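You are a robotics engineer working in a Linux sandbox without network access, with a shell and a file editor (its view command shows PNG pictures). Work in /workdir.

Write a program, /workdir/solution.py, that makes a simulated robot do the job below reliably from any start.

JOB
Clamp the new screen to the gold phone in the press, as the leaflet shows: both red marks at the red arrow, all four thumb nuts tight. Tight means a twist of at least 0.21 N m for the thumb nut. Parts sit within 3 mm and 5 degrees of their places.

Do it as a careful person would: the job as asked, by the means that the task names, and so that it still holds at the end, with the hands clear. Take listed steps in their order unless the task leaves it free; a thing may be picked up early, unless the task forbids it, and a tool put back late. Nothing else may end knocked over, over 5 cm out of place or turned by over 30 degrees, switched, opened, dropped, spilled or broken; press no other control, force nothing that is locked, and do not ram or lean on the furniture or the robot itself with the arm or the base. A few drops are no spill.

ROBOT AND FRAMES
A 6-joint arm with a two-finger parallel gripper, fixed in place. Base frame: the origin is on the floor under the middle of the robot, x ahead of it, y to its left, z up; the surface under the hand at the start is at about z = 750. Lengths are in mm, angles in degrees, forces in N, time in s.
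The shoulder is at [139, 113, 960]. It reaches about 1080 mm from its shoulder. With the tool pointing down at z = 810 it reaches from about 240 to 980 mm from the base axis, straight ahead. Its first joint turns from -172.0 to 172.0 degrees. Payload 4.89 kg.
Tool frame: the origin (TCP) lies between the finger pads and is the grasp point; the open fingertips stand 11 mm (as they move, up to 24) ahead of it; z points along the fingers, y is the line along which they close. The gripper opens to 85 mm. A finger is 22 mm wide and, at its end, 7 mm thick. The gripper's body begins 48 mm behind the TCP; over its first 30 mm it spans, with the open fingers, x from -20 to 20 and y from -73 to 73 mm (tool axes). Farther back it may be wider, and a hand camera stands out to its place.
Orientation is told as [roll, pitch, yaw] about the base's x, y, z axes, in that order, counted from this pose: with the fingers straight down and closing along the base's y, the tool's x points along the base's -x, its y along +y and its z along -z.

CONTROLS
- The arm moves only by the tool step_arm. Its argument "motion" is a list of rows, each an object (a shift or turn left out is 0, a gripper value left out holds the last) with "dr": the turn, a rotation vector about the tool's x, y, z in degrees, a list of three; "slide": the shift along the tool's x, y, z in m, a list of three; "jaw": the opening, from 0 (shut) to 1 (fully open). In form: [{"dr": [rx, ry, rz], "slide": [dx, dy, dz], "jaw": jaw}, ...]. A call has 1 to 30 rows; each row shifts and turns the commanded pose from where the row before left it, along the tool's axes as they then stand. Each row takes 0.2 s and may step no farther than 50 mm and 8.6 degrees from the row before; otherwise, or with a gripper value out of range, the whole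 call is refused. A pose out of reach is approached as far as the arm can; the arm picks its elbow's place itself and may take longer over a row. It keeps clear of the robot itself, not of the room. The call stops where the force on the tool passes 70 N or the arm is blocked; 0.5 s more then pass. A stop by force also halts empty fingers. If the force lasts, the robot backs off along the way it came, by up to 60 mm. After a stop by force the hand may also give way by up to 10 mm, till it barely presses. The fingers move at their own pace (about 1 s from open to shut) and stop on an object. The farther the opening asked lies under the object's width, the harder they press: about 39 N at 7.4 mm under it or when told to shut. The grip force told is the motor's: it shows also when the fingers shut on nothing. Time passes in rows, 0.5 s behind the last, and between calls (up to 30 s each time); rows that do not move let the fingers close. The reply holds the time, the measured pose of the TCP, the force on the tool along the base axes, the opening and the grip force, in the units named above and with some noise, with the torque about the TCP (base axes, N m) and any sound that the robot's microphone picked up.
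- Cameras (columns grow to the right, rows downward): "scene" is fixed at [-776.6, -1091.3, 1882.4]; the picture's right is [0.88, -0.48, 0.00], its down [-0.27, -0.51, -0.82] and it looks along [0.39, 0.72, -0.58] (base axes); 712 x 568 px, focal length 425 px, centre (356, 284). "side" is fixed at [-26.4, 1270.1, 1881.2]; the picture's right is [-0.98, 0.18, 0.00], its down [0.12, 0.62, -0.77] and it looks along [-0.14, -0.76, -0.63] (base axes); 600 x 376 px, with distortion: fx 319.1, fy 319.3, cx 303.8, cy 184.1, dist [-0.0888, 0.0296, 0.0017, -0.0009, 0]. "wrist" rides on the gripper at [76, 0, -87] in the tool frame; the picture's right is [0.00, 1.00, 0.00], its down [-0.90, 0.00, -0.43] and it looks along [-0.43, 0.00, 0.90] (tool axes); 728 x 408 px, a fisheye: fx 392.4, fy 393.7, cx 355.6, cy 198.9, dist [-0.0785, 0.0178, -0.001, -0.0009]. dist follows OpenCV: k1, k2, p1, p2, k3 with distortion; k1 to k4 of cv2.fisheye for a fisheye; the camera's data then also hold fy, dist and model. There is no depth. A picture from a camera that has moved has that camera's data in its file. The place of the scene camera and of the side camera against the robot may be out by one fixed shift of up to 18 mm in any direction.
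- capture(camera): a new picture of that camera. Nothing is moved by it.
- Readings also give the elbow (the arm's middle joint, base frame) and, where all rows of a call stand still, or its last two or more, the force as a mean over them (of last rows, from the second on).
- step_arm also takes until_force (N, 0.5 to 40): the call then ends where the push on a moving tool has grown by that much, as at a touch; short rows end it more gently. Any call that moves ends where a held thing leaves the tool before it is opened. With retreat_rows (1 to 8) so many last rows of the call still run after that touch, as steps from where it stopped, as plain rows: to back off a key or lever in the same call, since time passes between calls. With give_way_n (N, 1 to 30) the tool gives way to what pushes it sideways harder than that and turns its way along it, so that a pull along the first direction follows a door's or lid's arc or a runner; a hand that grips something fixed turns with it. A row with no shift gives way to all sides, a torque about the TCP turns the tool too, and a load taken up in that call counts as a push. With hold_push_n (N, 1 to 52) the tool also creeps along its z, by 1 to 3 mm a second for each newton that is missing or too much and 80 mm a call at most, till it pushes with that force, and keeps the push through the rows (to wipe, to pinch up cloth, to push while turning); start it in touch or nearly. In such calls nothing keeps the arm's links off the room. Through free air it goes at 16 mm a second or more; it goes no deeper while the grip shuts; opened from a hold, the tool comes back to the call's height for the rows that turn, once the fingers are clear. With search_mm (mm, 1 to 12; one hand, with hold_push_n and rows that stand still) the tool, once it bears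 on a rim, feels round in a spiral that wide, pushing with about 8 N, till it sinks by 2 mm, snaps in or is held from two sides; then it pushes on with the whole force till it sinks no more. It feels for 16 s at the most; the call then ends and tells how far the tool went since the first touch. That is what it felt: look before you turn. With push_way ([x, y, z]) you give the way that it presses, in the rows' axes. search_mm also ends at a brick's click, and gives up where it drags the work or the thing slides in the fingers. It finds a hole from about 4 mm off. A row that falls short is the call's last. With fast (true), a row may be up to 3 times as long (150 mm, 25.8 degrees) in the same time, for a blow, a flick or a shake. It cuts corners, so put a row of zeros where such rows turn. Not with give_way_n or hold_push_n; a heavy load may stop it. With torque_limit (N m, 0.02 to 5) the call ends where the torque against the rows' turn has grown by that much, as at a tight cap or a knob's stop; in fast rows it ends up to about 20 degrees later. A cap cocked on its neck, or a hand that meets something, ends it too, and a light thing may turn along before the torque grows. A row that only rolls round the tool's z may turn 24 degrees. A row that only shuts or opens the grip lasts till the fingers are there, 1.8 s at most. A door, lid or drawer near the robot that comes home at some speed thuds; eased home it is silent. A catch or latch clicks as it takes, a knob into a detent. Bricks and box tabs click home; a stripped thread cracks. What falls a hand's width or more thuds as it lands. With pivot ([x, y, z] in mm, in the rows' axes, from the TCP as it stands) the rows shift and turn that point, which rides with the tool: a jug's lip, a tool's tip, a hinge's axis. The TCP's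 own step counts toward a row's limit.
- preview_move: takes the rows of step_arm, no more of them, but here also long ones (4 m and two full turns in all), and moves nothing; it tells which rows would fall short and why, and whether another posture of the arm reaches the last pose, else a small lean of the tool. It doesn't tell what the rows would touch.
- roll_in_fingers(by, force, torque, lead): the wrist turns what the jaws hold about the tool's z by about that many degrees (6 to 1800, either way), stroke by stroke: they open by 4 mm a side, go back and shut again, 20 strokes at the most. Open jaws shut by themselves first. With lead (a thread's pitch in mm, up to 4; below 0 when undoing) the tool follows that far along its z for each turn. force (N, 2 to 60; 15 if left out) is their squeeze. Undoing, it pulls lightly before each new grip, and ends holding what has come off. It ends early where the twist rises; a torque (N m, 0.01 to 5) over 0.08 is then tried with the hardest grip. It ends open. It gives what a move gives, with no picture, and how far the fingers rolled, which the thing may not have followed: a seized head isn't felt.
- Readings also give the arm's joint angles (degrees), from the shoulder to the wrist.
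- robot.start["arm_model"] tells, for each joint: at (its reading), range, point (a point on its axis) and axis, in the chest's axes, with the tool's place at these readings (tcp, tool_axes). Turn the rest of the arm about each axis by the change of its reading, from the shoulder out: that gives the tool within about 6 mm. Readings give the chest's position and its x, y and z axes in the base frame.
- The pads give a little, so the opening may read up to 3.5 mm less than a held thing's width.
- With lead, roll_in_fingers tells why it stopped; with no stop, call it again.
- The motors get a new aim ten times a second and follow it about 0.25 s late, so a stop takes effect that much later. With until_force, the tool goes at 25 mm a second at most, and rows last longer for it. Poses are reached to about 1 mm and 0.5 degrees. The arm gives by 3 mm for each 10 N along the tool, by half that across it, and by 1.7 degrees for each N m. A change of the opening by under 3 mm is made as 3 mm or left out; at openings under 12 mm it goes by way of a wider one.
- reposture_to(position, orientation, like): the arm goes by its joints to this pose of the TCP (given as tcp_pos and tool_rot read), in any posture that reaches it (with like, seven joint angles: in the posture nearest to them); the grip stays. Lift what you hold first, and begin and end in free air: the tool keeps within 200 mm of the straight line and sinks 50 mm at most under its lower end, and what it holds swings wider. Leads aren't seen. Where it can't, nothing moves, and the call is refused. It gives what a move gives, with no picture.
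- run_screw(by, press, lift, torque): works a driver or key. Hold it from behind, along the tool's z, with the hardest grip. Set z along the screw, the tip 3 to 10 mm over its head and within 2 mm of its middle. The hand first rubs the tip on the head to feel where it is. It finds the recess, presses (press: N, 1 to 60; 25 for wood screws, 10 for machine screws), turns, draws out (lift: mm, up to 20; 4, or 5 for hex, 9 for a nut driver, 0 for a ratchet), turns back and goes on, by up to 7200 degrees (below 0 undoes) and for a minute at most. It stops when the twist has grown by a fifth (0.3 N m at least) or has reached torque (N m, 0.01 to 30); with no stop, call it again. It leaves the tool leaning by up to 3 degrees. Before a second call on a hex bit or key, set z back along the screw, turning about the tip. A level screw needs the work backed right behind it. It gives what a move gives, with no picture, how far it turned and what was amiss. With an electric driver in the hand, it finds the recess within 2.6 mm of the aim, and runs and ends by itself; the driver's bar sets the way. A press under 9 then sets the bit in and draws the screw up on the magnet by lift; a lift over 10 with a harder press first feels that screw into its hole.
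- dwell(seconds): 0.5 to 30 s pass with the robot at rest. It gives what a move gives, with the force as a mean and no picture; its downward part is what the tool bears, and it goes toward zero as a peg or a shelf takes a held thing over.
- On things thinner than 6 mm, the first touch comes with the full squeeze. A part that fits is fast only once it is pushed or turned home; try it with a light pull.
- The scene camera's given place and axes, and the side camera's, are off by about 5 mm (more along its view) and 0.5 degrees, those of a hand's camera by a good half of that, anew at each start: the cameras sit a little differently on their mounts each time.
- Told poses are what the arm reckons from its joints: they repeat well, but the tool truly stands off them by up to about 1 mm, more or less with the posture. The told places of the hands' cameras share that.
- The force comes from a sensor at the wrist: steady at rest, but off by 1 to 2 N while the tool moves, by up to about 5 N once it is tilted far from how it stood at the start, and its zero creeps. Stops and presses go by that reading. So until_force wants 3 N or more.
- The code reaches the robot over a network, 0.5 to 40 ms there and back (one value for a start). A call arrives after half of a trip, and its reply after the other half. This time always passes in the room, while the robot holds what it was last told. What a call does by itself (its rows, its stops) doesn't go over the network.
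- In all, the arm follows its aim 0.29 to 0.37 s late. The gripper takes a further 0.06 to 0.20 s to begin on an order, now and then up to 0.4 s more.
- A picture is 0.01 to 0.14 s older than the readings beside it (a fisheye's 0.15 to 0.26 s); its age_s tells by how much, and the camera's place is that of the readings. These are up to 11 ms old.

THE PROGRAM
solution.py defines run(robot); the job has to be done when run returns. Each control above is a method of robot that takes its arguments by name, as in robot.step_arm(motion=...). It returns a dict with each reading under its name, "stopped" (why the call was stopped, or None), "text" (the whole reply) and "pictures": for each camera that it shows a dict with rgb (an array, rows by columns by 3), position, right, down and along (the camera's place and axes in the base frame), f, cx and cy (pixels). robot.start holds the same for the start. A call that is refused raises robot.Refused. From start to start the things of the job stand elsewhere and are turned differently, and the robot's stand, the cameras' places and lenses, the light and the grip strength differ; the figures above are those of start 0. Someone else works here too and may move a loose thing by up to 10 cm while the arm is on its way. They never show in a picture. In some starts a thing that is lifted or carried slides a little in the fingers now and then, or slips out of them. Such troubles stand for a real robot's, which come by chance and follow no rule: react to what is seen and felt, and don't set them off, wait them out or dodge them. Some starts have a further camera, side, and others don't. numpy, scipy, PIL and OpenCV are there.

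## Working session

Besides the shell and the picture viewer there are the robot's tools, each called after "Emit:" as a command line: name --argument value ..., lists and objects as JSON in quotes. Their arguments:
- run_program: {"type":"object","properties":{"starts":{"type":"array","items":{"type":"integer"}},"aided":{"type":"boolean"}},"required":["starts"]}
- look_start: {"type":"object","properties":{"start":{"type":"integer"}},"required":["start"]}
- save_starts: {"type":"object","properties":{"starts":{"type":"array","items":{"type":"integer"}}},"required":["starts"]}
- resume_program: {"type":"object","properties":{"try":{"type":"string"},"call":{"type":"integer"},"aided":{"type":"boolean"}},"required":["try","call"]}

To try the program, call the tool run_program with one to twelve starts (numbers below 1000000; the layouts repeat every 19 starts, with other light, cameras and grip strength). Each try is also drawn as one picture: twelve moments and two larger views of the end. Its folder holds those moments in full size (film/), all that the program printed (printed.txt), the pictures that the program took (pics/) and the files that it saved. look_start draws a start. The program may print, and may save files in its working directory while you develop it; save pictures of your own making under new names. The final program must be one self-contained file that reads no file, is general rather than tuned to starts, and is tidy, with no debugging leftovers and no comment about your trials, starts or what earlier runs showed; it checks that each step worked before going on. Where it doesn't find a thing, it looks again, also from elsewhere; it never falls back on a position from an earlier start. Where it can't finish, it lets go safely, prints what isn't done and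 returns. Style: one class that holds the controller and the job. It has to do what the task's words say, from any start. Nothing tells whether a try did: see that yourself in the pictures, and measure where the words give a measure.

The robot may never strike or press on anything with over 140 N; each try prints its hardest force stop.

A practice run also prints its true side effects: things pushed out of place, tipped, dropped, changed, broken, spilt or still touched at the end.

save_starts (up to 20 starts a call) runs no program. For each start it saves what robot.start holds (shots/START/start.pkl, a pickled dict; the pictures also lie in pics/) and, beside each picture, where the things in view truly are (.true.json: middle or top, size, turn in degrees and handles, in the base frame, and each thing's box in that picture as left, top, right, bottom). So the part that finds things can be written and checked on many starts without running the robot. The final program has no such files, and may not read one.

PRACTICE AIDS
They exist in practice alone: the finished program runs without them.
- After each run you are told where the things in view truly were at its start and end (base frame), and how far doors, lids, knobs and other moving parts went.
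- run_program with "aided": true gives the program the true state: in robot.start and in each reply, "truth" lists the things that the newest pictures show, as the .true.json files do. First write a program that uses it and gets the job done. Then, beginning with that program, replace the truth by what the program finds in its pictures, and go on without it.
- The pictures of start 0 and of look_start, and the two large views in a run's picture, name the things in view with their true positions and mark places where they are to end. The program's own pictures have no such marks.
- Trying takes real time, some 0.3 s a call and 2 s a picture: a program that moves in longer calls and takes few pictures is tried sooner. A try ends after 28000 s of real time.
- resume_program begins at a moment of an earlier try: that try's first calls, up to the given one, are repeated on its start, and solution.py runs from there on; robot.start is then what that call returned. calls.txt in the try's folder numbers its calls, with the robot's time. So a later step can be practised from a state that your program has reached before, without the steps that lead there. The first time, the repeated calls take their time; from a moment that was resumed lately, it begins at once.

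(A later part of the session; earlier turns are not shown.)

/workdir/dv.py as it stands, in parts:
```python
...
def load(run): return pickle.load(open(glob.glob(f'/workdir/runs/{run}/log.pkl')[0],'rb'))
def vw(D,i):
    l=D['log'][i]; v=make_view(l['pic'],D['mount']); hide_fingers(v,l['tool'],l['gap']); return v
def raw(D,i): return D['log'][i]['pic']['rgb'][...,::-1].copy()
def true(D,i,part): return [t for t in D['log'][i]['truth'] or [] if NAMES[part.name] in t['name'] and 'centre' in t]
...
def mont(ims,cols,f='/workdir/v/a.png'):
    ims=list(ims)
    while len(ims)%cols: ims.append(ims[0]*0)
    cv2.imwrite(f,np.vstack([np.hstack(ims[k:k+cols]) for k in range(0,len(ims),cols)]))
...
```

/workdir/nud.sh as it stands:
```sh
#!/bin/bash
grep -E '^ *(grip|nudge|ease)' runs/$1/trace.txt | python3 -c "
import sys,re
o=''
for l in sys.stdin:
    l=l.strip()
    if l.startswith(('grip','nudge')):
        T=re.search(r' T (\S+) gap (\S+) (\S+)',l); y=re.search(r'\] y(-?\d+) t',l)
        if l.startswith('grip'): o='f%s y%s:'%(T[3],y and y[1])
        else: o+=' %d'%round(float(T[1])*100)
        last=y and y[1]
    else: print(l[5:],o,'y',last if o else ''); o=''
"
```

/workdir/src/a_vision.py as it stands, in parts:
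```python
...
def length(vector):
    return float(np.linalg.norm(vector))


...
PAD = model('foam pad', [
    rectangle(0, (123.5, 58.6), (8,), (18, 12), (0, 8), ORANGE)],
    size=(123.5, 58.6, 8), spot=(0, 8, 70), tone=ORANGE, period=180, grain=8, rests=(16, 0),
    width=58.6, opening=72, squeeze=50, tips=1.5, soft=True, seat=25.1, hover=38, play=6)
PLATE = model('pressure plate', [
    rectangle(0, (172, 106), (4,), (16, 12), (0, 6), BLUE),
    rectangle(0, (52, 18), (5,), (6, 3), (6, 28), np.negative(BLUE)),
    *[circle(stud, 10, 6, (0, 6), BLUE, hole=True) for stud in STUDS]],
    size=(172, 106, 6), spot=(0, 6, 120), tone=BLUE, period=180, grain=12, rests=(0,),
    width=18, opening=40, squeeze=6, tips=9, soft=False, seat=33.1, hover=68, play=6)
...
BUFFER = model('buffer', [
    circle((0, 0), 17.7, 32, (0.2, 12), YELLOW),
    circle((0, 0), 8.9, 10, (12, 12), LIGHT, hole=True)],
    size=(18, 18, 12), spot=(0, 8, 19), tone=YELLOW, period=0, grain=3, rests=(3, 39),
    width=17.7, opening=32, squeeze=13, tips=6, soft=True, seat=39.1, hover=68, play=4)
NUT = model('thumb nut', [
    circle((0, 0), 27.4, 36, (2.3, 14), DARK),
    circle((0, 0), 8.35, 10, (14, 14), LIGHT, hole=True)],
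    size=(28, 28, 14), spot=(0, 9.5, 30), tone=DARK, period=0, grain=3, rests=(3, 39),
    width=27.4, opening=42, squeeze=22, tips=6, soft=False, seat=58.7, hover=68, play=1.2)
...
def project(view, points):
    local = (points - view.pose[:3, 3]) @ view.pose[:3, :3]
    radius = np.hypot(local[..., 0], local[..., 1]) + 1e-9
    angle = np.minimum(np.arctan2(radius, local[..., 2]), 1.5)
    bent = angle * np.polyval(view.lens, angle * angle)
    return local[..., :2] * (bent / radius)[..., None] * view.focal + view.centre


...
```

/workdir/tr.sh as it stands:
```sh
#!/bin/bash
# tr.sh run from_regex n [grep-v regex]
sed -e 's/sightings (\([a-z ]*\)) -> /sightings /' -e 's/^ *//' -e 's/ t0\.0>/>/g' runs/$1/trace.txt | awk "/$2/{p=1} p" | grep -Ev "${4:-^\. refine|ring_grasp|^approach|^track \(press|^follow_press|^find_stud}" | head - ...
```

```bash
cd /workdir; W=200 ./tr.sh 029_start5 'fit_flat .screen' 48 '^track \(press|^follow|approach|refine '
```

```text
> fit_flat (screen) t=120
> fetch (screen ()) t=120
sightings ((P<578.9 43.8 766.0 y-8.9> view3)) 
locate  -> P<578.3 44.4 765.9 y-8.9 t0.1> TRUE[[578.0, 44.0] z[766.0, 769.0] y-9 t0] #23
feel (T<578.3 44.4 785.2 y-8.9>) -> True T<577.5 44.6 785.6 y-8.7 t0.3> F[0.2, 0.3, 0.6]
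check_grip  -> True gap 54.4 f19 grip [-0.81  0.32 19.59] [-0.03  0.06 -0.07] at P<578.2 44.9 838.4 y-8.8 t0.3> TRUE[[578.0, 45.0] z[838.0, 841.0] y-9 t0] #24
take  -> True 
> lay () t=146
check_grip  -> True gap 54.4 f19 grip [-0.5   0.19 20.19] [-0.02  0.01 -0.04] at P<563.7 -69.3 849.0 y-179.3 t0.3> TRUE[[563.0, -69.0] z[849.0, 852.0] y-179 t0] #25
> set_down (P<565.2 -177.9 772.5 y-179.2>) t=152
check_grip  -> True gap 54.4 f18 grip [-0.45  0.37 19.94] [ 0.01 -0.29 -0.07] at P<565.3 -178.3 786.7 y-179.4 t0.1> TRUE[[565.0, -178.0] z[786.0, 790.0] y-179 t1] #26
feel (T<565.5 -177.6 787.5 y-179.1 t0.3> 3) -> False T<565.9 -177.8 794.7 y-179.3 t0.2> F[-0.1, -0.1, 1.4]TRUE[[565.0, -178.0] z[774.0, 778.0] y-179 t1]
set_down (P<565.2 -177.9 772.5 y-179.2>) -> True T<565.9 -177.8 794.7 y-179.3 t0.2> F[-0.1, -0.1, 1.4]TRUE[[565.0, -178.0] z[774.0, 778.0] y-179 t1]
track (screen P<565.4 -177.8 772.5 y-179.2> view27) -> P<565.6 -177.9 773.3 y-179.4 t0.1> TRUE[[565.0, -178.0] z[773.0, 776.0] y-179 t0] #27
> fit_flat (foam pad) t=162
> fetch (foam pad ()) t=162
sightings ((P<695.0 -18.8 766.0 y81.5> view2)) 
locate  -> P<695.4 -19.3 765.7 y81.1 t0.2> TRUE[[695.0, -20.0] z[766.0, 774.0] y81 t0] #28
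feel (T<695.4 -19.3 786.3 y-98.9>) -> True T<694.9 -19.0 786.5 y-98.6 t0.3> F[0.0, 0.1, 1.2]
check_grip  -> True gap 51.2 f4 grip [-0.17  0.   21.8 ] [-0.   0.2 -0. ] at P<694.9 -19.4 836.3 y81.4 t0.1> TRUE[[695.0, -19.0] z[837.0, 845.0] y81 t0] #29
take  -> True 
> lay () t=178
check_grip  -> True gap 51.2 f4 grip [-0.67  0.63 22.21] [ 0.02 -0.02  0.02] at P<564.8 -66.2 846.1 y-179.4 t0.2> TRUE[[564.0, -67.0] z[846.0, 855.0] y-179 t0] #30
> set_down (P<565.5 -178.5 775.1 y-179.3>) t=183
check_grip  -> True gap 51.2 f4 grip [-0.67  0.63 22.21] [ 0.02 -0.02  0.02] at P<565.9 -178.2 788.0 y-179.4 t0.2> TRUE[[565.0, -179.0] z[789.0, 797.0] y-179 t0] #31
feel (T<564.9 -179.2 792.4 y0.7> 3) -> False T<564.8 -179.0 796.2 y0.6 t0.2> F[0.1, -0.1, 0.6]TRUE[[565.0, -179.0] z[775.0, 784.0] y-179 t0]
set_down (P<565.5 -178.5 775.1 y-179.3>) -> True T<564.8 -179.0 796.2 y0.6 t0.2> F[0.1, -0.1, 0.6]TRUE[[565.0, -179.0] z[775.0, 784.0] y-179 t0]
track (foam pad P<565.7 -178.3 775.1 y-179.3> view32) -> P<565.3 -178.5 774.8 y-179.5 t0.3> TRUE[[565.0, -179.0] z[776.0, 784.0] y-179 t0] #32
> fit_flat (pressure plate) t=193
> fetch (pressure plate ()) t=193
sightings ((P<647.3 -353.7 750.0 y179.2> view10)) 
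locate  -> P<647.3 -353.7 750.1 y-1.5 t0.1> TRUE[[647.0, -354.0] z[750.0, 778.0] y-1 t0] #33
feel (T<647.3 -353.7 783.2 y-1.5>) -> True T<647.9 -353.6 783.2 y-1.4 t0.3> F[-0.2, -0.1, 0.5]
check_grip  -> True gap 18.0 f41 grip [ 0.5  -0.   33.11] [ 0.  -0.2  0. ] at P<647.5 -353.6 824.8 y-1.4 t0.1> TRUE[[647.0, -354.0] z[825.0, 853.0] y-1 t0] #34
take  -> True 
> lay () t=208
check_grip  -> True gap 18.0 f40 grip [ 0.5  -0.   33.11] [ 0.  -0.2  0. ] at P<564.4 -28.6 834.8 y0.5 t0.2> TRUE[[564.0, -28.0] z[834.0, 863.0] y0 t0] #35
track (foam pad P<565.3 -178.5 774.8 y-179.5> view35) -> P<565.1 -179.2 775.0 y-179.4 t0.1> TRUE[[565.0, -179.0] z[776.0, 784.0] y-179 t0] #35
> set_down (P<565.7 -178.3 783.1 y-179.3>) t=212
check_grip  -> True gap 18.0 f41 grip [ 0.5  -0.   33.11] [ 0.  -0.2  0. ] at P<566.1 -178.5 818.3 y1.0> TRUE[[566.0, -178.0] z[818.0, 846.0] y1 t0] #36
feel (T<566.3 -178.3 811.2 y0.7 t0.2> 3) -> False T<566.5 -177.9 816.5 y1.0 t0.2> F[0.1, -0.4, -1.6]TRUE[[566.0, -178.0] z[783.0, 811.0] y1 t0]
set_down (P<565.7 -178.3 783.1 y-179.3>) -> True T<566.5 -177.9 816.5 y1.0 t0.2> F[0.1, -0.4, -1.6]TRUE[[566.0, -178.0] z[783.0, 811.0] y1 t0]
> fit_ring (buffer 0) t=223
> fetch (buffer ()) t=223
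sightings ((P<705.4 -145.7 753.0 y0.0> view9) (P<455.2 -309.1 753.0 y0.0> view1) (P<515.1 -366.1 753.0 y0.0> view1) (P<443.9 -474.8 753.0 y0.0> view2)) 
WATCH t=228.1 new sc ([773.0, 775.0], 0) rows 1 ['jaw']
WATCH t=228.1 orange ([775.0, 783.0], 0) rows 1 ['jaw']
WATCH t=228.1 blue p ([783.0, 811.0], 0) rows 1 ['jaw']
```

```bash
cd /workdir && W=200 ./tr.sh 029_start7 'fit_ring .buffer 0' 40;  echo; W=200 ./tr.sh 029_start4 'fit_ring .thumb nut 3' 30
```

```text
> fit_ring (buffer 0) t=214
> fetch (buffer ()) t=214
sightings ((P<680.1 -343.0 752.3 y0.0> view8) (P<435.1 -492.8 752.3 y0.0> view11) (P<680.6 -436.4 752.3 y0.0> view10) (P<780.8 -561.4 752.3 y0.0> view9)) 
WATCH t=219.1 new sc ([773.0, 775.0], 0) rows 1 ['jaw']
WATCH t=219.1 orange ([775.0, 783.0], 0) rows 1 ['jaw']
WATCH t=219.1 blue p ([783.0, 811.0], 0) rows 1 ['jaw']
> approach_ring (buffer P<680.1 -343.0 752.3 y0.0> view8) t=219
locate  -> P<681.6 -342.3 752.3 y0.2 t6.7> TRUE[[681.0, -344.0] z[750.0, 762.0] y25 t0] #39
locate  -> P<681.8 -343.3 748.8 y0.0 t1.2> TRUE[[681.0, -344.0] z[750.0, 762.0] y25 t0] #40
feel (T<681.8 -343.3 778.9 y-90.0>) -> True T<681.4 -343.8 778.6 y-90.4 t0.3> F[0.2, -0.2, 0.3]
check_grip  -> True gap 14.3 f5 grip [ 1.48 -0.29 29.95] [-0.    0.85 -0.  ] at P<681.5 -342.6 826.9 y-90.4 t1.1> TRUE[[681.0, -344.0] z[828.0, 840.0] y23 t0] #41
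take  -> True 
> thread (0) t=235
check_grip  -> True gap 14.3 f5 grip [ 1.48 -0.29 29.95] [-0.    0.85 -0.  ] at P<665.0 -232.9 833.0 y-151.7 t0.9> TRUE[[664.0, -234.0] z[832.0, 844.0] y-39 t0] #42
> set_down (P<713.9 -208.1 788.4 y-152.0>) t=238
check_grip  -> True gap 14.3 f5 grip [ 1.48 -0.29 29.95] [-0.    0.85 -0.  ] at P<714.1 -208.1 817.5 y-152.2 t0.3> TRUE[[713.0, -209.0] z[816.0, 828.0] y-40 t1] #43
feel (T<713.1 -208.8 813.4 y-152.0 t0.8> 3) -> False T<712.9 -209.2 841.5 y-152.2 t0.5> F[0.1, -0.2, -0.2]TRUE[[713.0, -209.0] z[810.0, 823.0] y-40 t2]
search T<713.1 -209.0 819.3 y-152.0 t0.6> F [0.0, 0.0, 3.2] T 0.0 gap 16.4 14.7 stopped in row 3: it sank and bears again, or is held from two sides; the commanded pose is now the measured one TRUE[[7
set_down (P<713.9 -208.1 788.4 y-152.0>) -> True T<713.1 -209.0 819.3 y-152.0 t0.6> F[0.0, 0.0, 3.2]TRUE[[713.0, -210.0] z[788.0, 801.0] y-40 t1]
thread (0) -> True 
WATCH t=250.2 yellow0 ([789.0, 801.0], 0) rows 1 ['dr', 'slide']
ring_on (buffer 0) -> P<713.7 -208.8 789.1 y0.0> 
> fit_ring (buffer 1) t=255
> fetch (buffer ()) t=255
sightings ((P<435.1 -492.8 752.3 y0.0> view11) (P<680.6 -436.4 752.3 y0.0> view10) (P<780.8 -561.4 752.3 y0.0> view9)) 
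> approach_ring (buffer P<435.1 -492.8 752.3 y0.0> view11) t=260
locate  -> P<435.2 -492.2 752.3 y0.0 t7.1> TRUE[[435.0, -493.0] z[750.0, 762.0] y-19 t0] #46
locate  -> P<436.0 -493.1 748.7 y0.1 t1.7> TRUE[[435.0, -493.0] z[750.0, 762.0] y-19 t0] #47
feel (T<436.0 -493.1 778.8 y-60.0>) -> True T<436.3 -493.5 778.4 y-60.0 t0.1> F[0.1, -0.5, 0.0]
check_grip  -> True gap 14.7 f7 grip [ 0.49 -0.   29.9 ] [ 0.  -0.1  0. ] at P<435.9 -492.5 827.4 y-60.0> TRUE[[435.0, -493.0] z[829.0, 841.0] y-19 t0] #48
take  -> True 
> thread (1) t=276
move (T<615.1 -260.0 863.3 y27.9>) -> False T<542.6 -353.3 861.0 y-7.0 t0.3>stopped in row 8: the held thing left the tool; the commanded pose is now the measured one
check_grip  -> False gap 11.9 f0 grip [ 0.49 -0.   29.9 ] [ 0.  -0.1  0. ] at P<542.2 -353.2 831.1 y-7.0 t0.3> TRUE[[550.0, -441.0] z[747.0, 770.0] y65 t90] #49
check_grip  -> False gap 11.9 f0 grip [ 0.49 -0.   29.9 ] [ 0.  -0.1  0. ] at P<615.0 -260.2 833.0 y28.1 t0.2> TRUE[[713.0, -210.0] z[789.0, 801.0] y-40 t0] #50
thread (1) -> True 
ring_on (buffer 1) -> None 
> fetch (buffer ()) t=289
sightings ((P<680.6 -436.4 752.3 y0.0> view10) (P<780.8 -561.4 752.3 y0.0> view9)) 
> approach_ring (buffer P<680.6 -436.4 752.3 y0.0> view10) t=294

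> fit_ring (thumb nut 3) t=871
> fetch (thumb nut ()) t=871
sightings ((P<765.4 -605.2 752.6 y0.0> view11)) 
> approach_ring (thumb nut P<765.4 -605.2 752.6 y0.0> view11) t=876
locate  -> P<762.8 -607.4 752.6 y0.0 t7.0> TRUE[[770.0, -605.0] z[750.0, 765.0] y-85 t0] #96
locate  -> P<766.8 -606.5 750.1 y-0.2 t5.8> TRUE[[770.0, -605.0] z[750.0, 765.0] y-85 t0] #97
feel (T<755.1 -613.3 775.4 y30.0 t35.0>) -> True T<754.6 -613.6 775.0 y29.8 t35.1> F[0.3, -1.0, -0.3]
check_grip  -> True gap 25.9 f18 grip [-0.75  0.26 32.1 ] [-0.   34.98  0.  ] at P<721.4 -631.9 832.1 y30.3 t0.1> TRUE[[720.0, -633.0] z[832.0, 848.0] y-83 t0] #98
take  -> True 
> put_aside () t=896
feel (T<615.8 -435.4 768.6 y-38.1 t35.0>) -> False T<615.8 -435.3 797.9 y-37.8 t34.8> F[-0.1, -1.4, 2.6]TRUE[[629.0, -443.0] z[772.0, 787.0] y-151 t1]
put_aside () -> (P<630.9 -446.9 748.8 y-38.1> view99) 
> fetch (thumb nut ((P<630.9 -446.9 748.8 y-38.1> view99))) t=906
> approach_ring (thumb nut P<630.9 -446.9 748.8 y-38.1> view99) t=908
locate  -> P<683.6 -305.9 788.6 y0.0 t3.7> TRUE[[613.0, -448.0] z[745.0, 781.0] y-134 t90] #100
locate  -> P<675.5 -317.3 788.6 y-1.1 t9.4> TRUE[[671.0, -316.0] z[802.0, 817.0] y121 t0] #101
locate  -> P<670.3 -317.1 801.9 y-1.0 t1.5> TRUE[[671.0, -316.0] z[802.0, 817.0] y121 t0] #102
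sightings () 
sightings () 
sightings () 
```

```bash
cd /workdir && W=215 ./tr.sh 029_start5 'fit_ring .buffer 0' 200 '^\. refine|ring_grasp|approach|^track \(press|^follow_press|^find_stud|^locate|^take|fetch|sightings' | sed -e 's/stopped in row 3: it sank and bears again, or is held from two sides; the commanded pose is now the measured one/SANK/' | cut -c1-170 | sed -n 5,62p; python dv.py 029_start4 2 1 98 99 100 101
```

```text
feel (T<706.7 -145.6 779.1 y-10.0>) -> True T<707.1 -145.5 779.7 y-10.0 t0.1> F[0.1, 0.0, 0.4]
check_grip  -> True gap 14.8 f10 grip [ 0.32 -0.   30.73] [ 0. -0.  0.] at P<706.8 -145.4 827.4 y-10.0 t0.1> TRUE[[706.0, -145.0] z[828.0, 840.0] y-177 t0] #40
> thread (0) t=244
check_grip  -> True gap 14.8 f10 grip [ 0.32 -0.   30.73] [ 0. -0.  0.] at P<541.0 -191.4 833.0 y30.2 t0.1> TRUE[[540.0, -192.0] z[834.0, 846.0] y-137 t0] #41
> set_down (P<493.5 -220.6 789.1 y30.3>) t=247
check_grip  -> True gap 14.8 f9 grip [ 0.32 -0.   30.73] [ 0. -0.  0.] at P<493.5 -220.8 818.4 y30.2 t0.1> TRUE[[493.0, -221.0] z[819.0, 831.0] y-137 t0] #42
feel (T<493.8 -220.5 814.9 y30.3> 3) -> False T<494.1 -221.0 818.6 y30.2 t0.1> F[0.0, -0.4, 2.0]TRUE[[493.0, -221.0] z[789.0, 801.0] y-137 t1]
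set_down (P<493.5 -220.6 789.1 y30.3>) -> True T<494.1 -221.0 818.6 y30.2 t0.1> F[0.0, -0.4, 2.0]TRUE[[493.0, -221.0] z[789.0, 801.0] y-137 t1]
thread (0) -> True 
WATCH t=255.5 yellow0 ([789.0, 801.0], 0) rows 1 ['dr', 'slide']
ring_on (buffer 0) -> P<493.3 -220.9 789.0 y0.0> 
> fit_ring (buffer 1) t=261
feel (T<456.5 -309.3 779.4 y-50.0>) -> True T<456.7 -309.5 778.9 y-50.0 t0.2> F[0.0, -0.5, 0.5]
check_grip  -> True gap 14.8 f8 grip [ 0.37 -0.   29.78] [0.  0.2 0. ] at P<456.6 -309.2 828.4 y-50.0 t0.1> TRUE[[456.0, -309.0] z[829.0, 841.0] y-79 t0] #51
> thread (1) t=297
check_grip  -> True gap 14.8 f7 grip [ 0.37 -0.   29.78] [0.  0.2 0. ] at P<590.1 -164.4 834.8 y-149.7 t0.3> TRUE[[590.0, -164.0] z[835.0, 847.0] y-178 t0] #52
> set_down (P<637.7 -136.4 789.1 y-149.7>) t=302
check_grip  -> True gap 14.8 f7 grip [ 0.37 -0.   29.78] [0.  0.2 0. ] at P<637.8 -136.6 818.1 y-149.7 t0.3> TRUE[[638.0, -137.0] z[819.0, 831.0] y-178 t0] #53
feel (T<637.5 -136.6 813.9 y-149.7 t0.2> 3) -> False T<637.4 -137.0 839.6 y-149.7 t0.1> F[-0.1, -0.4, 0.5]TRUE[[638.0, -137.0] z[811.0, 823.0] y-176 t2]
search T<637.1 -137.1 817.0 y-149.7 t0.2> F [-1.0, -0.3, 3.6] T 0.01 gap 16.8 18.2 SANK TRUE[[637.0, -137.0
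set_down (P<637.7 -136.4 789.1 y-149.7>) -> True T<637.1 -137.1 817.0 y-149.7 t0.2> F[-1.0, -0.3, 3.6]TRUE[[637.0, -137.0] z[788.0, 801.0] y-174 t2]
thread (1) -> True 
WATCH t=313.9 yellow1 ([789.0, 801.0], 0) rows 2 ['dr', 'slide']
ring_on (buffer 1) -> P<637.6 -136.8 789.5 y0.0> 
> fit_ring (buffer 2) t=319
feel (T<516.4 -366.0 778.9 y-50.0>) -> True T<516.3 -365.9 779.0 y-50.2 t0.1> F[0.0, -0.4, 0.3]
check_grip  -> True gap 14.8 f10 grip [-0.27 -0.   30.22] [ 0.  -0.1  0. ] at P<516.5 -365.9 827.4 y-50.2 t0.1> TRUE[[516.0, -366.0] z[828.0, 840.0] y164 t0] #58
> thread (2) t=342
check_grip  -> True gap 14.8 f10 grip [-0.27 -0.   30.22] [ 0.  -0.1  0. ] at P<541.8 -165.5 833.7 y-29.0 t0.3> TRUE[[541.0, -165.0] z[835.0, 847.0] y-175 t0] #59
> set_down (P<492.7 -138.0 789.1 y-29.0>) t=346
check_grip  -> True gap 14.8 f10 grip [-0.27 -0.   30.22] [ 0.  -0.1  0. ] at P<492.2 -138.3 818.8 y-29.0 t0.2> TRUE[[492.0, -138.0] z[820.0, 832.0] y-175 t0] #60
feel (T<492.5 -137.9 814.4 y-29.0 t0.1> 3) -> False T<492.5 -138.5 839.7 y-29.0 t0.4> F[0.2, -0.2, 0.0]TRUE[[492.0, -138.0] z[810.0, 823.0] y-175 t1]
search T<492.9 -138.5 816.9 y-29.8 t0.5> F [1.8, -0.7, 4.0] T 0.03 gap 17.2 21.8  TRUE[[492.0, -138.0] z[788.0, 800.0] y-179 t1] time_s: 370.1 tcp_pos: [492.3, -138.4, 81
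set_down (P<492.7 -138.0 789.1 y-29.0>) -> True T<492.9 -138.5 816.9 y-29.8 t0.5> F[1.8, -0.7, 4.0]TRUE[[492.0, -138.0] z[788.0, 800.0] y-179 t1]
thread (2) -> True 
WATCH t=373.4 yellow2 ([789.0, 801.0], 0) rows 2 ['dr', 'slide']
ring_on (buffer 2) -> P<492.6 -137.9 789.0 y0.0> 
> fit_ring (buffer 3) t=378
feel (T<444.3 -476.8 779.5 y-70.0>) -> True T<443.9 -477.3 778.9 y-70.0 t0.4> F[-0.2, -0.4, 0.6]
check_grip  -> True gap 15.2 f9 grip [ 0.35  0.   29.71] [ 0.  -0.2  0. ] at P<444.4 -476.5 828.8 y-70.0 t0.3> TRUE[[444.0, -477.0] z[829.0, 841.0] y11 t0] #65
> thread (3) t=399
check_grip  -> True gap 15.2 f8 grip [ 0.35  0.   29.71] [ 0.  -0.2  0. ] at P<583.1 -214.9 834.9 y176.9 t0.4> TRUE[[582.0, -215.0] z[835.0, 847.0] y-103 t0] #66
> set_down (P<638.6 -219.0 789.1 y176.8>) t=404
check_grip  -> True gap 15.2 f9 grip [ 0.35  0.   29.71] [ 0.  -0.2  0. ] at P<638.9 -219.5 818.0 y176.8 t0.3> TRUE[[638.0, -219.0] z[818.0, 831.0] y-103 t1] #67
feel (T<638.2 -219.0 813.8 y176.8 t0.2> 3) -> False T<638.2 -219.2 839.7 y176.8 t0.4> F[0.2, -0.5, 0.5]TRUE[[638.0, -219.0] z[810.0, 823.0] y-104 t3]
search T<638.5 -219.1 827.9 y176.8 t0.8> F [0.2, -0.6, 0.5] T 0.02 gap 16.8 21.0 SANK TRUE[[638.0, -219.0] 
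search T<637.8 -219.2 827.6 y176.8 t2.1> F [0.0, -1.2, 1.2] T 0.03 gap 16.8 21.4 SANK TRUE[[638.0, -219.0] 
search T<638.0 -218.7 824.6 y176.3 t2.4> F [0.5, 0.4, 3.5] T 0.02 gap 16.8 21.6 SANK TRUE[[638.0, -219.0] z
set_down (P<638.6 -219.0 789.1 y176.8>) -> False T<638.0 -218.7 824.6 y176.3 t2.4> F[0.5, 0.4, 3.5]TRUE[[638.0, -219.0] z[797.0, 810.0] y-117 t2]
check_grip  -> True gap 16.8 f22 grip [-0.92  0.57 29.14] [-0.    1.07  0.  ] at P<583.0 -216.3 834.6 y176.8 t1.3> TRUE[[583.0, -216.0] z[836.0, 850.0] y-116 t4] #68
> set_down (P<639.8 -219.6 789.1 y176.8>) t=432
check_grip  -> True gap 16.8 f22 grip [-0.92  0.57 29.14] [-0.    1.07  0.  ] at P<639.6 -220.0 817.8 y176.8 t0.3> TRUE[[640.0, -219.0] z[819.0, 833.0] y-116 t6] #69
feel (T<641.3 -219.1 813.3 y176.8 t1.1> 3) -> False T<640.7 -219.5 830.8 y176.8 t1.3> F[-0.5, -0.5, 0.1]TRUE[[640.0, -220.0] z[802.0, 817.0] y-116 t6]
search T<640.1 -219.9 824.9 y176.7 t0.7> F [-1.3, 0.1, 2.7] T 0.02 gap 16.8 21.7 SANK TRUE[[639.0, -220.0] 
search T<639.0 -219.6 825.1 y176.4 t0.2> F [0.6, -1.0, 2.2] T 0.01 gap 16.8 21.7 SANK TRUE[[638.0, -219.0] 
search T<640.1 -219.1 824.7 y176.3 t0.6> F [-0.9, -0.5, 3.2] T 0.01 gap 16.8 21.9 SANK TRUE[[639.0, -219.0]
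set_down (P<639.8 -219.6 789.1 y176.8>) -> False T<640.1 -219.1 824.7 y176.3 t0.6> F[-0.9, -0.5, 3.2]TRUE[[639.0, -219.0] z[797.0, 810.0] y-117 t4]
check_grip  -> True gap 16.8 f22 grip [-0.92  0.57 29.14] [-0.    1.07  0.  ] at P<584.2 -216.8 834.0 y176.8 t1.4> TRUE[[584.0, -216.0] z[835.0, 849.0] y-116 t3] #70
```

View /workdir/v/a.png

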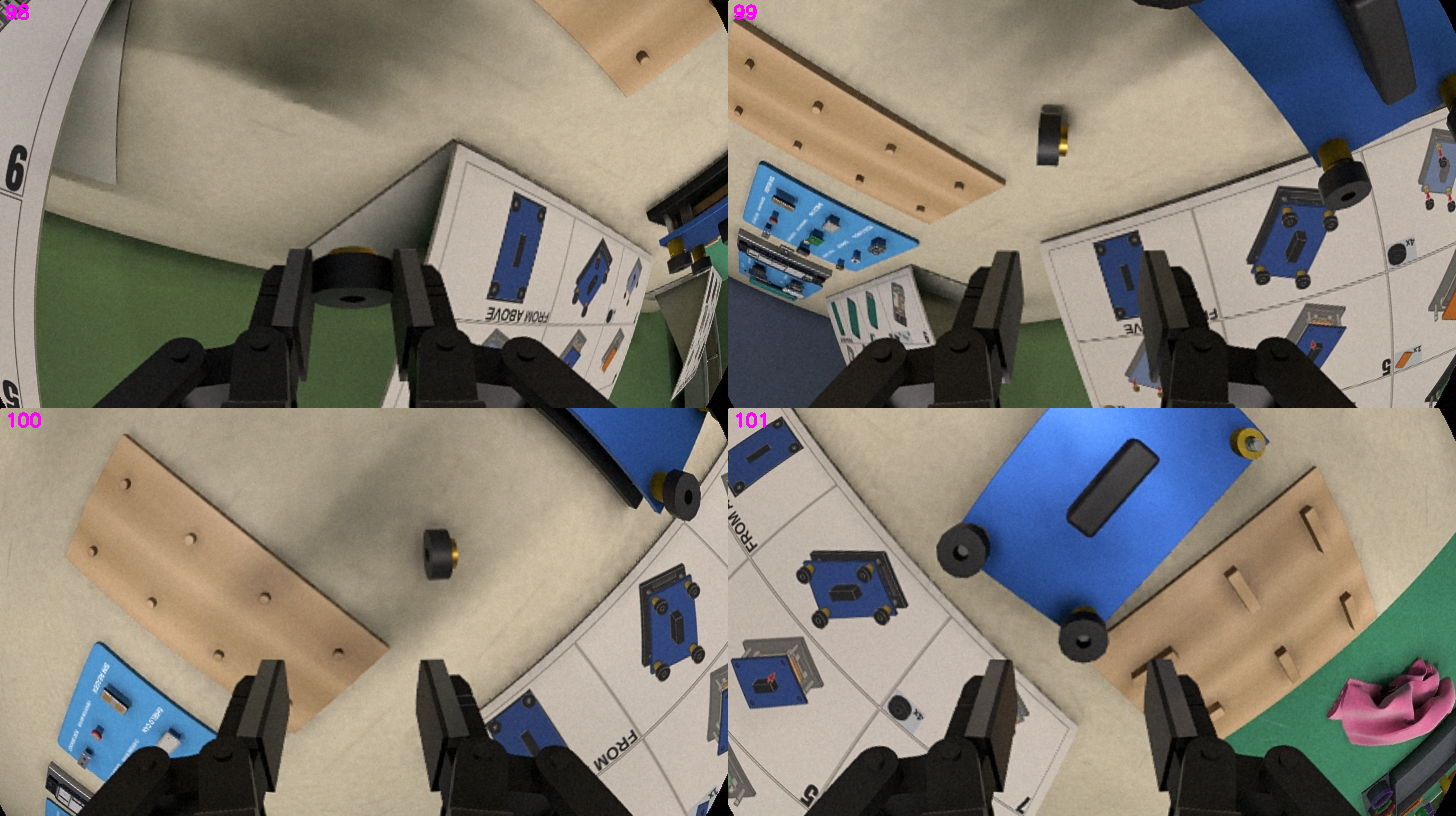

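```bash
cd /workdir && for s in 0 3 4 5 6 7 8 9; do r=runs/029_start$s/trace.txt; echo "== $s slips $(grep -c 'left the tool' $r) search $(grep -c '^ *search' $r) takeF $(grep -c 'take  -> False' $r) aside $(grep -c '> put_aside' $r) setF $(grep -cE 'set_down .* -> False' $r) gripF $(grep -c 'check_grip  -> False' $r) ringNone $(grep -cE 'ring_on .* None' $r) apprNone $(grep -cE 'approach_.* None' $r) fpa $(grep -c '> find_press_again' $r) moveF $(grep -c '^ *move' $r)"; done; grep -h '^ *move' runs/029_start*/trace.txt | cut -c1-200 | head; for s in 0 3 6 8 9; do ./nud.sh 029_start$s | grep ' 0.34 ' | sed -e 's/.*-> //' -e 's/ y.*//' | tr '\n' ' '; echo; done; W=160 ./tr.sh 029_start7 'fit_ring .buffer 3' 14
```

```text
== 0 slips 1 search 2 takeF 4 aside 1 setF 0 gripF 1 ringNone 0 apprNone 0 fpa 0 moveF 1
== 3 slips 0 search 4 takeF 0 aside 1 setF 0 gripF 0 ringNone 0 apprNone 0 fpa 0 moveF 0
== 4 slips 0 search 7 takeF 1 aside 1 setF 0 gripF 0 ringNone 0 apprNone 1 fpa 0 moveF 0
== 5 slips 0 search 66 takeF 0 aside 7 setF 21 gripF 0 ringNone 0 apprNone 0 fpa 4 moveF 3
== 6 slips 0 search 9 takeF 0 aside 1 setF 2 gripF 0 ringNone 0 apprNone 0 fpa 0 moveF 0
== 7 slips 1 search 10 takeF 0 aside 1 setF 2 gripF 2 ringNone 1 apprNone 0 fpa 0 moveF 1
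== 8 slips 1 search 4 takeF 1 aside 1 setF 0 gripF 1 ringNone 0 apprNone 0 fpa 0 moveF 2
== 9 slips 0 search 3 takeF 0 aside 0 setF 1 gripF 0 ringNone 0 apprNone 0 fpa 0 moveF 0
    move (T<589.5 -37.9 869.0 y7.8 t0.2>) -> False T<589.5 -38.1 868.3 y7.6 t0.3>stopped in row 12: the held thing left the tool; the commanded pose is now the measured one
      move (T<639.4 -216.7 858.0 y174.0 t0.4>) -> False T<636.1 -218.3 854.9 y174.0 t0.2>None
    move (T<639.8 -223.5 858.0 y174.4 t2.6>) -> False T<638.6 -220.0 855.4 y174.5 t2.7>None
      move (T<635.5 -224.4 858.0 y173.8 t0.9>) -> False T<637.9 -223.2 854.8 y173.8 t1.3>None
      move (T<615.1 -260.0 863.3 y27.9 t0.0>) -> False T<542.6 -353.3 861.0 y-7.0 t0.3>stopped in row 8: the held thing left the tool; the commanded pose is now the measured one
      move (T<371.2 -406.1 857.9 y-69.9 t0.2>) -> False T<371.1 -406.2 858.0 y-69.9 t0.2>stopped in row 2: the held thing left the tool; the commanded pose is now the measured one
      move (T<824.3 -625.4 883.1 y20.0 t15.0>) -> False T<794.6 -589.8 881.2 y0.5 t13.6>None
(0.35 15.00) f23.1 (0.34 10.00) f22.8 (0.36 15.00) f22.6 (0.34 7.50) f22.5 (0.38 7.50) f30.2 (0.29 7.50) f30.1 (0.39 7.50) f30.6 (0.38 0) f22.5 
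(0.36 7.50) f20.7 (0.36 20.00) f21.4 (0.35 15.00) f20.5 (0.37 0) f20.7 (0.40 2.50) f27.6 (0.42 15.00) f28.4 (0.33 12.50) f28.0 (0.38 0) f20.6 (0.47 0) f35.2 (0.39 0) f35.2 (0.33 7.50) f35.3 (0.40 0) f27.1 
(0.32 12.50) f17.7 (0.41 17.50) f17.7 (0.35 2.50) f17.7 (0.34 12.50) f17.3 (0.30 12.50) f17.6 (0.37 5.00) f19.9 (0.29 15.00) f17.4 (0.45 20.00) f17.8 (0.33 10.00) f17.6 (0.35 5.00) f23.0 (0.29 17.50) f17.9 (0.28 7.50) f21.0 (0.44 0) f25.3 (0.35 10.00) f26.1 (0.42 0) f26.1 (0.34 7.50) f26.1 
(0.37 5.00) f24.9 (0.38 10.00) f24.5 (0.37 15.00) f24.3 (0.38 17.50) f24.9 (0.42 7.50) f25.2 (0.38 5.00) f24.6 (0.28 10.00) f24.6 (0.27 7.50) f25.1 
(0.37 15.00) f18.1 (0.36 27.50) f18.4 (0.37 12.50) f18.6 (0.34 20.00) f17.9 (0.36 5.00) f20.5 (0.36 5.00) f17.7 (0.29 27.50) f18.3 (0.34 17.50) f18.6 (0.37 2.50) f23.3 (0.37 0) f23.4 (0.29 10.00) f23.4 (0.37 2.50) f23.6 
> fit_ring (buffer 3) t=453
> fetch (buffer ()) t=453
sightings () 
sightings () 
sightings () 
```

```bash
cd /workdir && X='^\. refine|ring_grasp|approach|^track \(press|^follow_press|^find_stud|sightings|^> (lay|set_down|thread)'; W=170 ./tr.sh 029_start0 'left the tool' 22 "$X"; echo; grep -B6 -A6 'T<824.3 -625.4' runs/029_start8/trace.txt | grep -v refine | sed 's/^ *//' | cut -c1-150; echo; for s in 6 7 9; do grep -E 'set_down .* -> False' runs/029_start$s/trace.txt | sed 's/^ *//' | cut -c1-170; done;  grep -h -B3 'take  -> False' runs/029_start[04]/trace.txt | grep feel | sed 's/^ *//'| cut -c1-150
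```

```text
move (T<589.5 -37.9 869.0 y7.8 t0.2>) -> False T<589.5 -38.1 868.3 y7.6 t0.3>stopped in row 12: the held thing left the tool; the commanded pose is now the measured one
check_grip  -> False gap 50.4 f0 grip [-0.21 -0.   21.12] [-0.   0.2 -0. ] at P<589.8 -38.1 847.2 y-172.4 t0.1> TRUE[[595.0, -43.0] z[750.0, 779.0] y-153 t17] #32
track (foam pad P<605.2 -149.3 776.1 y7.8> view33) -> P<604.2 -144.9 775.8 y7.8 t0.1> TRUE[[595.0, -43.0] z[750.0, 779.0] y-153 t17] #33
> fetch (foam pad ((P<605.2 -149.3 776.1 y7.8> view33))) t=195
locate  -> P<595.9 -42.1 760.5 y26.1 t16.5> TRUE[[595.0, -43.0] z[750.0, 779.0] y-153 t17] #34
locate  -> P<595.2 -43.1 760.9 y25.9 t16.8> TRUE[[595.0, -43.0] z[750.0, 779.0] y-153 t17] #35
feel (T<597.4 -48.7 780.6 y26.1 t16.8>) -> False T<597.7 -48.3 781.9 y26.1 t16.7> F[-0.3, 0.3, 2.1]
take  -> False 
locate  -> P<595.9 -44.2 760.7 y25.9 t16.9> TRUE[[596.0, -44.0] z[750.0, 779.0] y-153 t17] #36
feel (T<598.1 -49.9 780.5 y26.2 t16.9>) -> False T<598.6 -50.9 785.0 y26.1 t16.7> F[-0.2, -0.5, 2.2]
take  -> False 
locate  -> P<595.6 -44.5 761.0 y25.9 t17.1> TRUE[[596.0, -44.0] z[750.0, 779.0] y-153 t17] #37
feel (T<622.1 -38.3 781.4 y26.1 t17.1>) -> True T<622.0 -38.7 781.4 y26.1 t16.9> F[0.1, -1.2, 0.9]
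check_grip  -> True gap 51.3 f4 grip [26.81 -0.19 21.5 ] [-0.21 -0.07 -0.03] at P<604.1 -66.8 837.6 y25.8 t16.7> TRUE[[603.0, -67.0] z[827.0, 856.0] y-154 t16] #38
take  -> True 
check_grip  -> True gap 51.3 f5 grip [27.03 -0.04 21.49] [-0.38 -0.17 -0.12] at P<590.3 -38.6 848.5 y7.9 t0.2> TRUE[[589.0, -38.0] z[848.0, 857.0] y-172 t0] #39
check_grip  -> True gap 51.3 f4 grip [27.36  0.11 21.46] [-0.44 -0.51 -0.14] at P<605.2 -149.2 789.5 y7.9 t0.2> TRUE[[605.0, -148.0] z[789.0, 797.0] y-172 t0] #40
feel (T<632.5 -145.8 792.4 y8.0 t0.7> 3) -> False T<632.7 -145.3 796.7 y8.0 t0.4> F[-0.4, -0.4, 0.3]TRUE[[605.0, -149.0] z[775.0, 783.0] y-172 t0]
set_down (P<605.2 -149.3 776.1 y7.8>) -> True T<632.7 -145.3 796.7 y8.0 t0.4> F[-0.4, -0.4, 0.3]TRUE[[605.0, -149.0] z[775.0, 783.0] y-172 t0]
track (foam pad P<605.6 -148.5 776.1 y7.8> view41) -> P<605.1 -149.1 776.3 y7.9> TRUE[[605.0, -149.0] z[776.0, 784.0] y-172 t0] #41
> fit_flat (pressure plate) t=244
> fetch (pressure plate ()) t=244

run_down (2 P<550.0 -275.3 809.4 y0.0 t0.0>) -> None 
> fit_ring (thumb nut 3) t=861
> fetch (thumb nut ()) t=861
sightings (thumb nut) -> ((P<833.4 -552.9 752.9 y0.0 t0.0> view10)) 
> approach_ring (thumb nut P<833.4 -552.9 752.9 y0.0 t0.0> view10) t=866
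ring_grasp  -> T<827.6 -555.0 781.7 y20.0 t15.0> 
move (T<824.3 -625.4 883.1 y20.0 t15.0>) -> False T<794.6 -589.8 881.2 y0.5 t13.6>None
locate  -> P<833.5 -554.3 752.9 y-0.1 t2.6> TRUE[[837.0, -552.0] z[750.0, 765.0] y7 t0] #96
locate  -> P<838.0 -552.7 747.1 y-0.3 t1.0> TRUE[[837.0, -552.0] z[750.0, 765.0] y7 t0] #97
approach_ring  -> (P<838.0 -552.7 747.1 y0.0 t0.0> view96 T<832.2 -554.8 775.8 y20.0 t15.0>) 
feel (T<832.2 -554.8 775.8 y20.0 t15.0>) -> True T<832.3 -554.1 775.5 y20.1 t15.2> F[-0.1, 0.7, 2.4]

set_down (P<539.5 -341.9 765.1 y-9.7 t0.0>) -> False T<540.1 -342.7 797.3 y-9.9 t0.4> F[-0.2, -0.1, -1.4]TRUE[[540.0, -343.0] z[775.0, 788.0] y-10 t2]
set_down (P<618.0 -313.7 788.8 y-160.1 t0.0>) -> False T<617.6 -312.9 826.9 y-160.1 t0.1> F[0.0, -0.4, -0.3]TRUE[[618.0, -313.0] z[799.0, 815.0] y42 t11]
set_down (P<711.3 -290.4 788.4 y175.2 t0.0>) -> False T<710.9 -289.8 826.5 y175.3 t0.7> F[0.4, -0.7, 0.3]TRUE[[711.0, -291.0] z[798.0, 814.0] y109 t9]
set_down (P<711.6 -290.4 788.4 y175.2 t0.0>) -> False T<710.7 -290.5 826.4 y175.4 t0.8> F[0.7, -0.3, 1.0]TRUE[[711.0, -291.0] z[798.0, 813.0] y109 t8]
set_down (P<341.1 574.9 764.7 y89.2 t0.0>) -> False T<341.8 575.5 795.8 y89.3 t0.3> F[-0.1, -0.1, -0.3]TRUE[[342.0, 576.0] z[776.0, 785.0] y89 t0]
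feel (T<549.6 81.7 786.3 y4.7 t0.0>) -> True T<549.2 81.5 786.5 y5.1 t0.2> F[-0.3, -0.1, -0.5]
feel (T<549.8 85.6 786.7 y6.4 t0.0>) -> True T<550.1 86.0 787.3 y6.2 t0.1> F[-0.1, 0.9, -0.2]
feel (T<597.4 -48.7 780.6 y26.1 t16.8>) -> False T<597.7 -48.3 781.9 y26.1 t16.7> F[-0.3, 0.3, 2.1]
feel (T<598.1 -49.9 780.5 y26.2 t16.9>) -> False T<598.6 -50.9 785.0 y26.1 t16.7> F[-0.2, -0.5, 2.2]
feel (T<582.8 -433.8 782.1 y-0.2 t0.0>) -> True T<582.5 -433.4 782.1 y-0.2 t0.3> F[-0.3, -0.4, 0.5]
```

```bash
cd /workdir && for s in 0 3 4 5 6 7 8 9; do echo "== $s: $(grep -E 'WATCH.*blue' runs/029_start$s/trace.txt | sed -E 's/WATCH t=([0-9]+).*\(\[([0-9]+).0, ([0-9]+).0\], ([0-9]+)\).*/\1:\2-\3t\4/' | head -12 | tr '\n' ' ')"; done; python - <<'E'
from dv import *
for run in ('029_start7','029_start6','029_start5'):
    D=load(run); last=None
    for i,l in enumerate(D['log'][:100]):
        T=true(D,i,PLATE)
        if T and T[0]['centre'][2]>790 and l['part']!='pressure plate':
            now=(T[0]['foot_top_z'],T[0]['tilt'])
            if now!=last: print(run,i,'t=%.0f'%l['t'],l['part'],now, [t['centre'] for t in true(D,i,PAD)])
            last=now
E
grep -h '^ *search' runs/029_start[034678]/trace.txt | sed -E 's/^ *search T<[^ ]+ [^ ]+ ([0-9.]+) .*gap ([0-9.]+) ([0-9.]+) (.{0,30}).*z(\[[^]]*\]) y[^ ]+ (t[0-9]+).*/\1 gap\2 \4 \5 \6/' | cut -c1-80 | tr '\n' ';' | sed -e 's/stopped in row 3: it sank and /S/g' -e 's/TRUE[^z]*z//g' | cut -c1-2500
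```

```text
== 0: 276:783-811t0 
== 3: 223:783-811t0 
== 4: 242:783-811t0 539:783-812t0 754:783-811t0 
== 5: 228:783-811t0 
== 6: 217:783-811t0 
== 7: 219:783-811t0 
== 8: 212:783-811t0 
== 9: 219:783-811t0 
029_start7 38 t=214 None ([783.0, 811.0], 0) [[640.0, -248.0, 779.0]]
029_start6 40 t=212 None ([783.0, 811.0], 0) [[539.0, -342.0, 779.0]]
029_start5 37 t=223 None ([783.0, 811.0], 0) [[565.0, -179.0, 779.0]]
029_start5 68 t=432 buffer ([778.0, 821.0], 8) [[567.0, -188.0, 783.0]]
029_start5 70 t=456 buffer ([778.0, 820.0], 8) [[567.0, -188.0, 783.0]]
029_start5 72 t=526 None ([778.0, 821.0], 8) [[568.0, -188.0, 783.0]]
029_start5 85 t=652 buffer ([778.0, 820.0], 8) [[569.0, -189.0, 783.0]]
029_start5 87 t=683 buffer ([778.0, 821.0], 8) [[568.0, -189.0, 783.0]]
820.1 gap16.8 S [789.0, 801.0] t0;819.1 gap18.0 S [788.0, 801.0] t2;817.5 gap17.1 S [788.0, 801.0] t1;818.3 gap18.0 S [788.0, 801.0] t0;818.1 gap18.0  TRUE[[739.0, -383.0]  [788.0, 800.0] t1;817.3 gap18.0 S [788.0, 801.0] t1;813.4 gap18.0  TRUE[[594.0, -289.0]  [782.0, 810.0] t0;816.2 gap16.8 S [788.0, 802.0] t5;834.2 gap15.1 S [811.0, 823.0] t1;811.9 gap16.3 S [791.0, 804.0] t2;818.4 gap16.8 S [788.0, 801.0] t0;837.5 gap25.9 S [809.0, 824.0] t0;838.0 gap28.1 S [809.0, 824.0] t0;829.7 gap16.8 S [801.0, 818.0] t15;828.2 gap16.8 S [800.0, 816.0] t12;826.9 gap16.8 S [799.0, 815.0] t11;826.0 gap16.8 S [798.0, 814.0] t10;815.2 gap16.8 S [788.0, 803.0] t7;815.7 gap16.8 S [789.0, 801.0] t0;815.4 gap16.8 S [789.0, 801.0] t0;836.2 gap25.9 S [809.0, 824.0] t0;836.8 gap28.0 S [809.0, 824.0] t0;819.3 gap16.4 S [788.0, 801.0] t1;816.7 gap17.1 S [789.0, 801.0] t1;826.6 gap16.8 S [798.0, 814.0] t10;826.5 gap16.8 S [798.0, 814.0] t9;826.5 gap16.8 S [798.0, 814.0] t9;827.3 gap16.8 S [799.0, 815.0] t11;826.6 gap16.8 S [798.0,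 814.0] t9;826.4 gap16.8 S [798.0, 813.0] t8;824.2 gap16.8 S [798.0, 814.0] t8;818.7 gap16.8 S [793.0, 808.0] t7;817.9 gap17.7 S [789.0, 801.0] t0;817.8 gap16.5 S [788.0, 801.0] t0;817.9 gap16.8 S [789.0, 801.0] t1;838.3 gap27.6 S [809.0, 824.0] t0;
```

```bash
cd /workdir && grep -B8 -A3 'search T<5.* 813.4' runs/029_start4/trace.txt | sed 's/^ *//' | grep -v 'refine\|track\|follow' | cut -c1-190; python - <<'E'
from dv import *
ims=[]
for run,part,xy in (('029_start7',BUFFER,(550,-441,759)),('029_start4',NUT,(613,-448,763))):
    D=load(run); n=0
    for i,l in enumerate(D['log']):
        T=[t for t in true(D,i,part) if t['tilt']>60]
        if not T: continue
        v=vw(D,i); u=project(v,np.array([T[0]['centre']],float))[0]; d=length(np.subtract(T[0]['centre'],v.pose[:3,3]))
        if not(30<u[0]<698 and 30<u[1]<378): continue
        print(run,i,round(d),end='; ')
        if n<8 and (d<260 or i%3==0):
            n+=1; x,y=u.round().astype(int); im=cv2.resize(raw(D,i)[y-30:y+30,x-30:x+30],None,fx=3,fy=3,interpolation=cv2.INTER_CUBIC); cv2.putText(im,str(i),(3,14),0,.5,(255,0,255),1); ims.append(im)
    print(T and T[0])
mont(ims,8)
E
```

```text
> set_down (P<592.4 -292.0 782.7 y9.3 t0.0>) t=206
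check_grip  -> True gap 18.0 f30 grip [ 0.29 -0.   32.82] [ 0.  -0.1 -0. ] at P<591.9 -291.9 818.6 y-170.6 t0.3> TRUE[[593.0, -291.0] z[819.0, 848.0] y9 t0] #38
feel (T<592.8 -291.9 810.5 y9.3 t0.1> 3) -> False T<591.9 -291.7 830.8 y9.4 t0.2> F[0.1, -0.4, -3.6]TRUE[[592.0, -291.0] z[799.0, 828.0] y9 t1]
check_grip  -> True gap 18.0 f30 grip [ 0.29 -0.   32.82] [ 0.  -0.1 -0. ] at P<591.8 -291.7 798.1 y-170.6 t0.1> TRUE[[593.0, -291.0] z[799.0, 828.0] y9 t1] #39
search T<593.6 -290.1 813.4 y12.0 t0.1> F [-4.5, 0.7, 4.1] T -0.66 gap 18.0 29.5  TRUE[[594.0, -289.0] z[782.0, 810.0] y12 t0] time_s: 232.0 tcp_pos: [593.9, -289.8, 813.4] tool_rot: [0.1, 0
set_down (P<592.4 -292.0 782.7 y9.3 t0.0>) -> True T<593.6 -290.1 813.4 y12.0 t0.1> F[-4.5, 0.7, 4.1]TRUE[[594.0, -289.0] z[782.0, 810.0] y12 t0]
029_start7 49 232; 029_start7 51 233; 029_start7 57 221; 029_start7 58 232; 029_start7 63 415; 029_start7 67 307; 029_start7 68 333; 029_start7 69 307; 029_start7 70 334; 029_start7 71 307; 029_start7 72 334; 029_start7 73 342; 029_start7 74 307; 029_start7 75 481; 029_start7 76 499; 029_start7 78 398; 029_start7 79 430; 029_start7 81 535; 029_start7 83 549; 029_start7 85 507; 029_start7 86 413; 029_start7 87 526; {'name': 'yellow buffer', 'centre': [550.0, -441.0, 758.0], 'size': [18.0, 18.0, 12.0], 'yaw': -25.0, 'tilt': 90, 'foot_top_z': [747.0, 770.0]}
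029_start4 99 207; 029_start4 100 215; 029_start4 103 522; 029_start4 104 501; 029_start4 105 606; 029_start4 106 441; 029_start4 107 401; 029_start4 109 600; 029_start4 113 579; 029_start4 114 425; 029_start4 115 494; {'name': 'thumb nut', 'centre': [613.0, -448.0, 763.0], 'size': [28.0, 28.0, 15.0], 'yaw': 136.0, 'tilt': 90, 'foot_top_z': [745.0, 781.0]}
```

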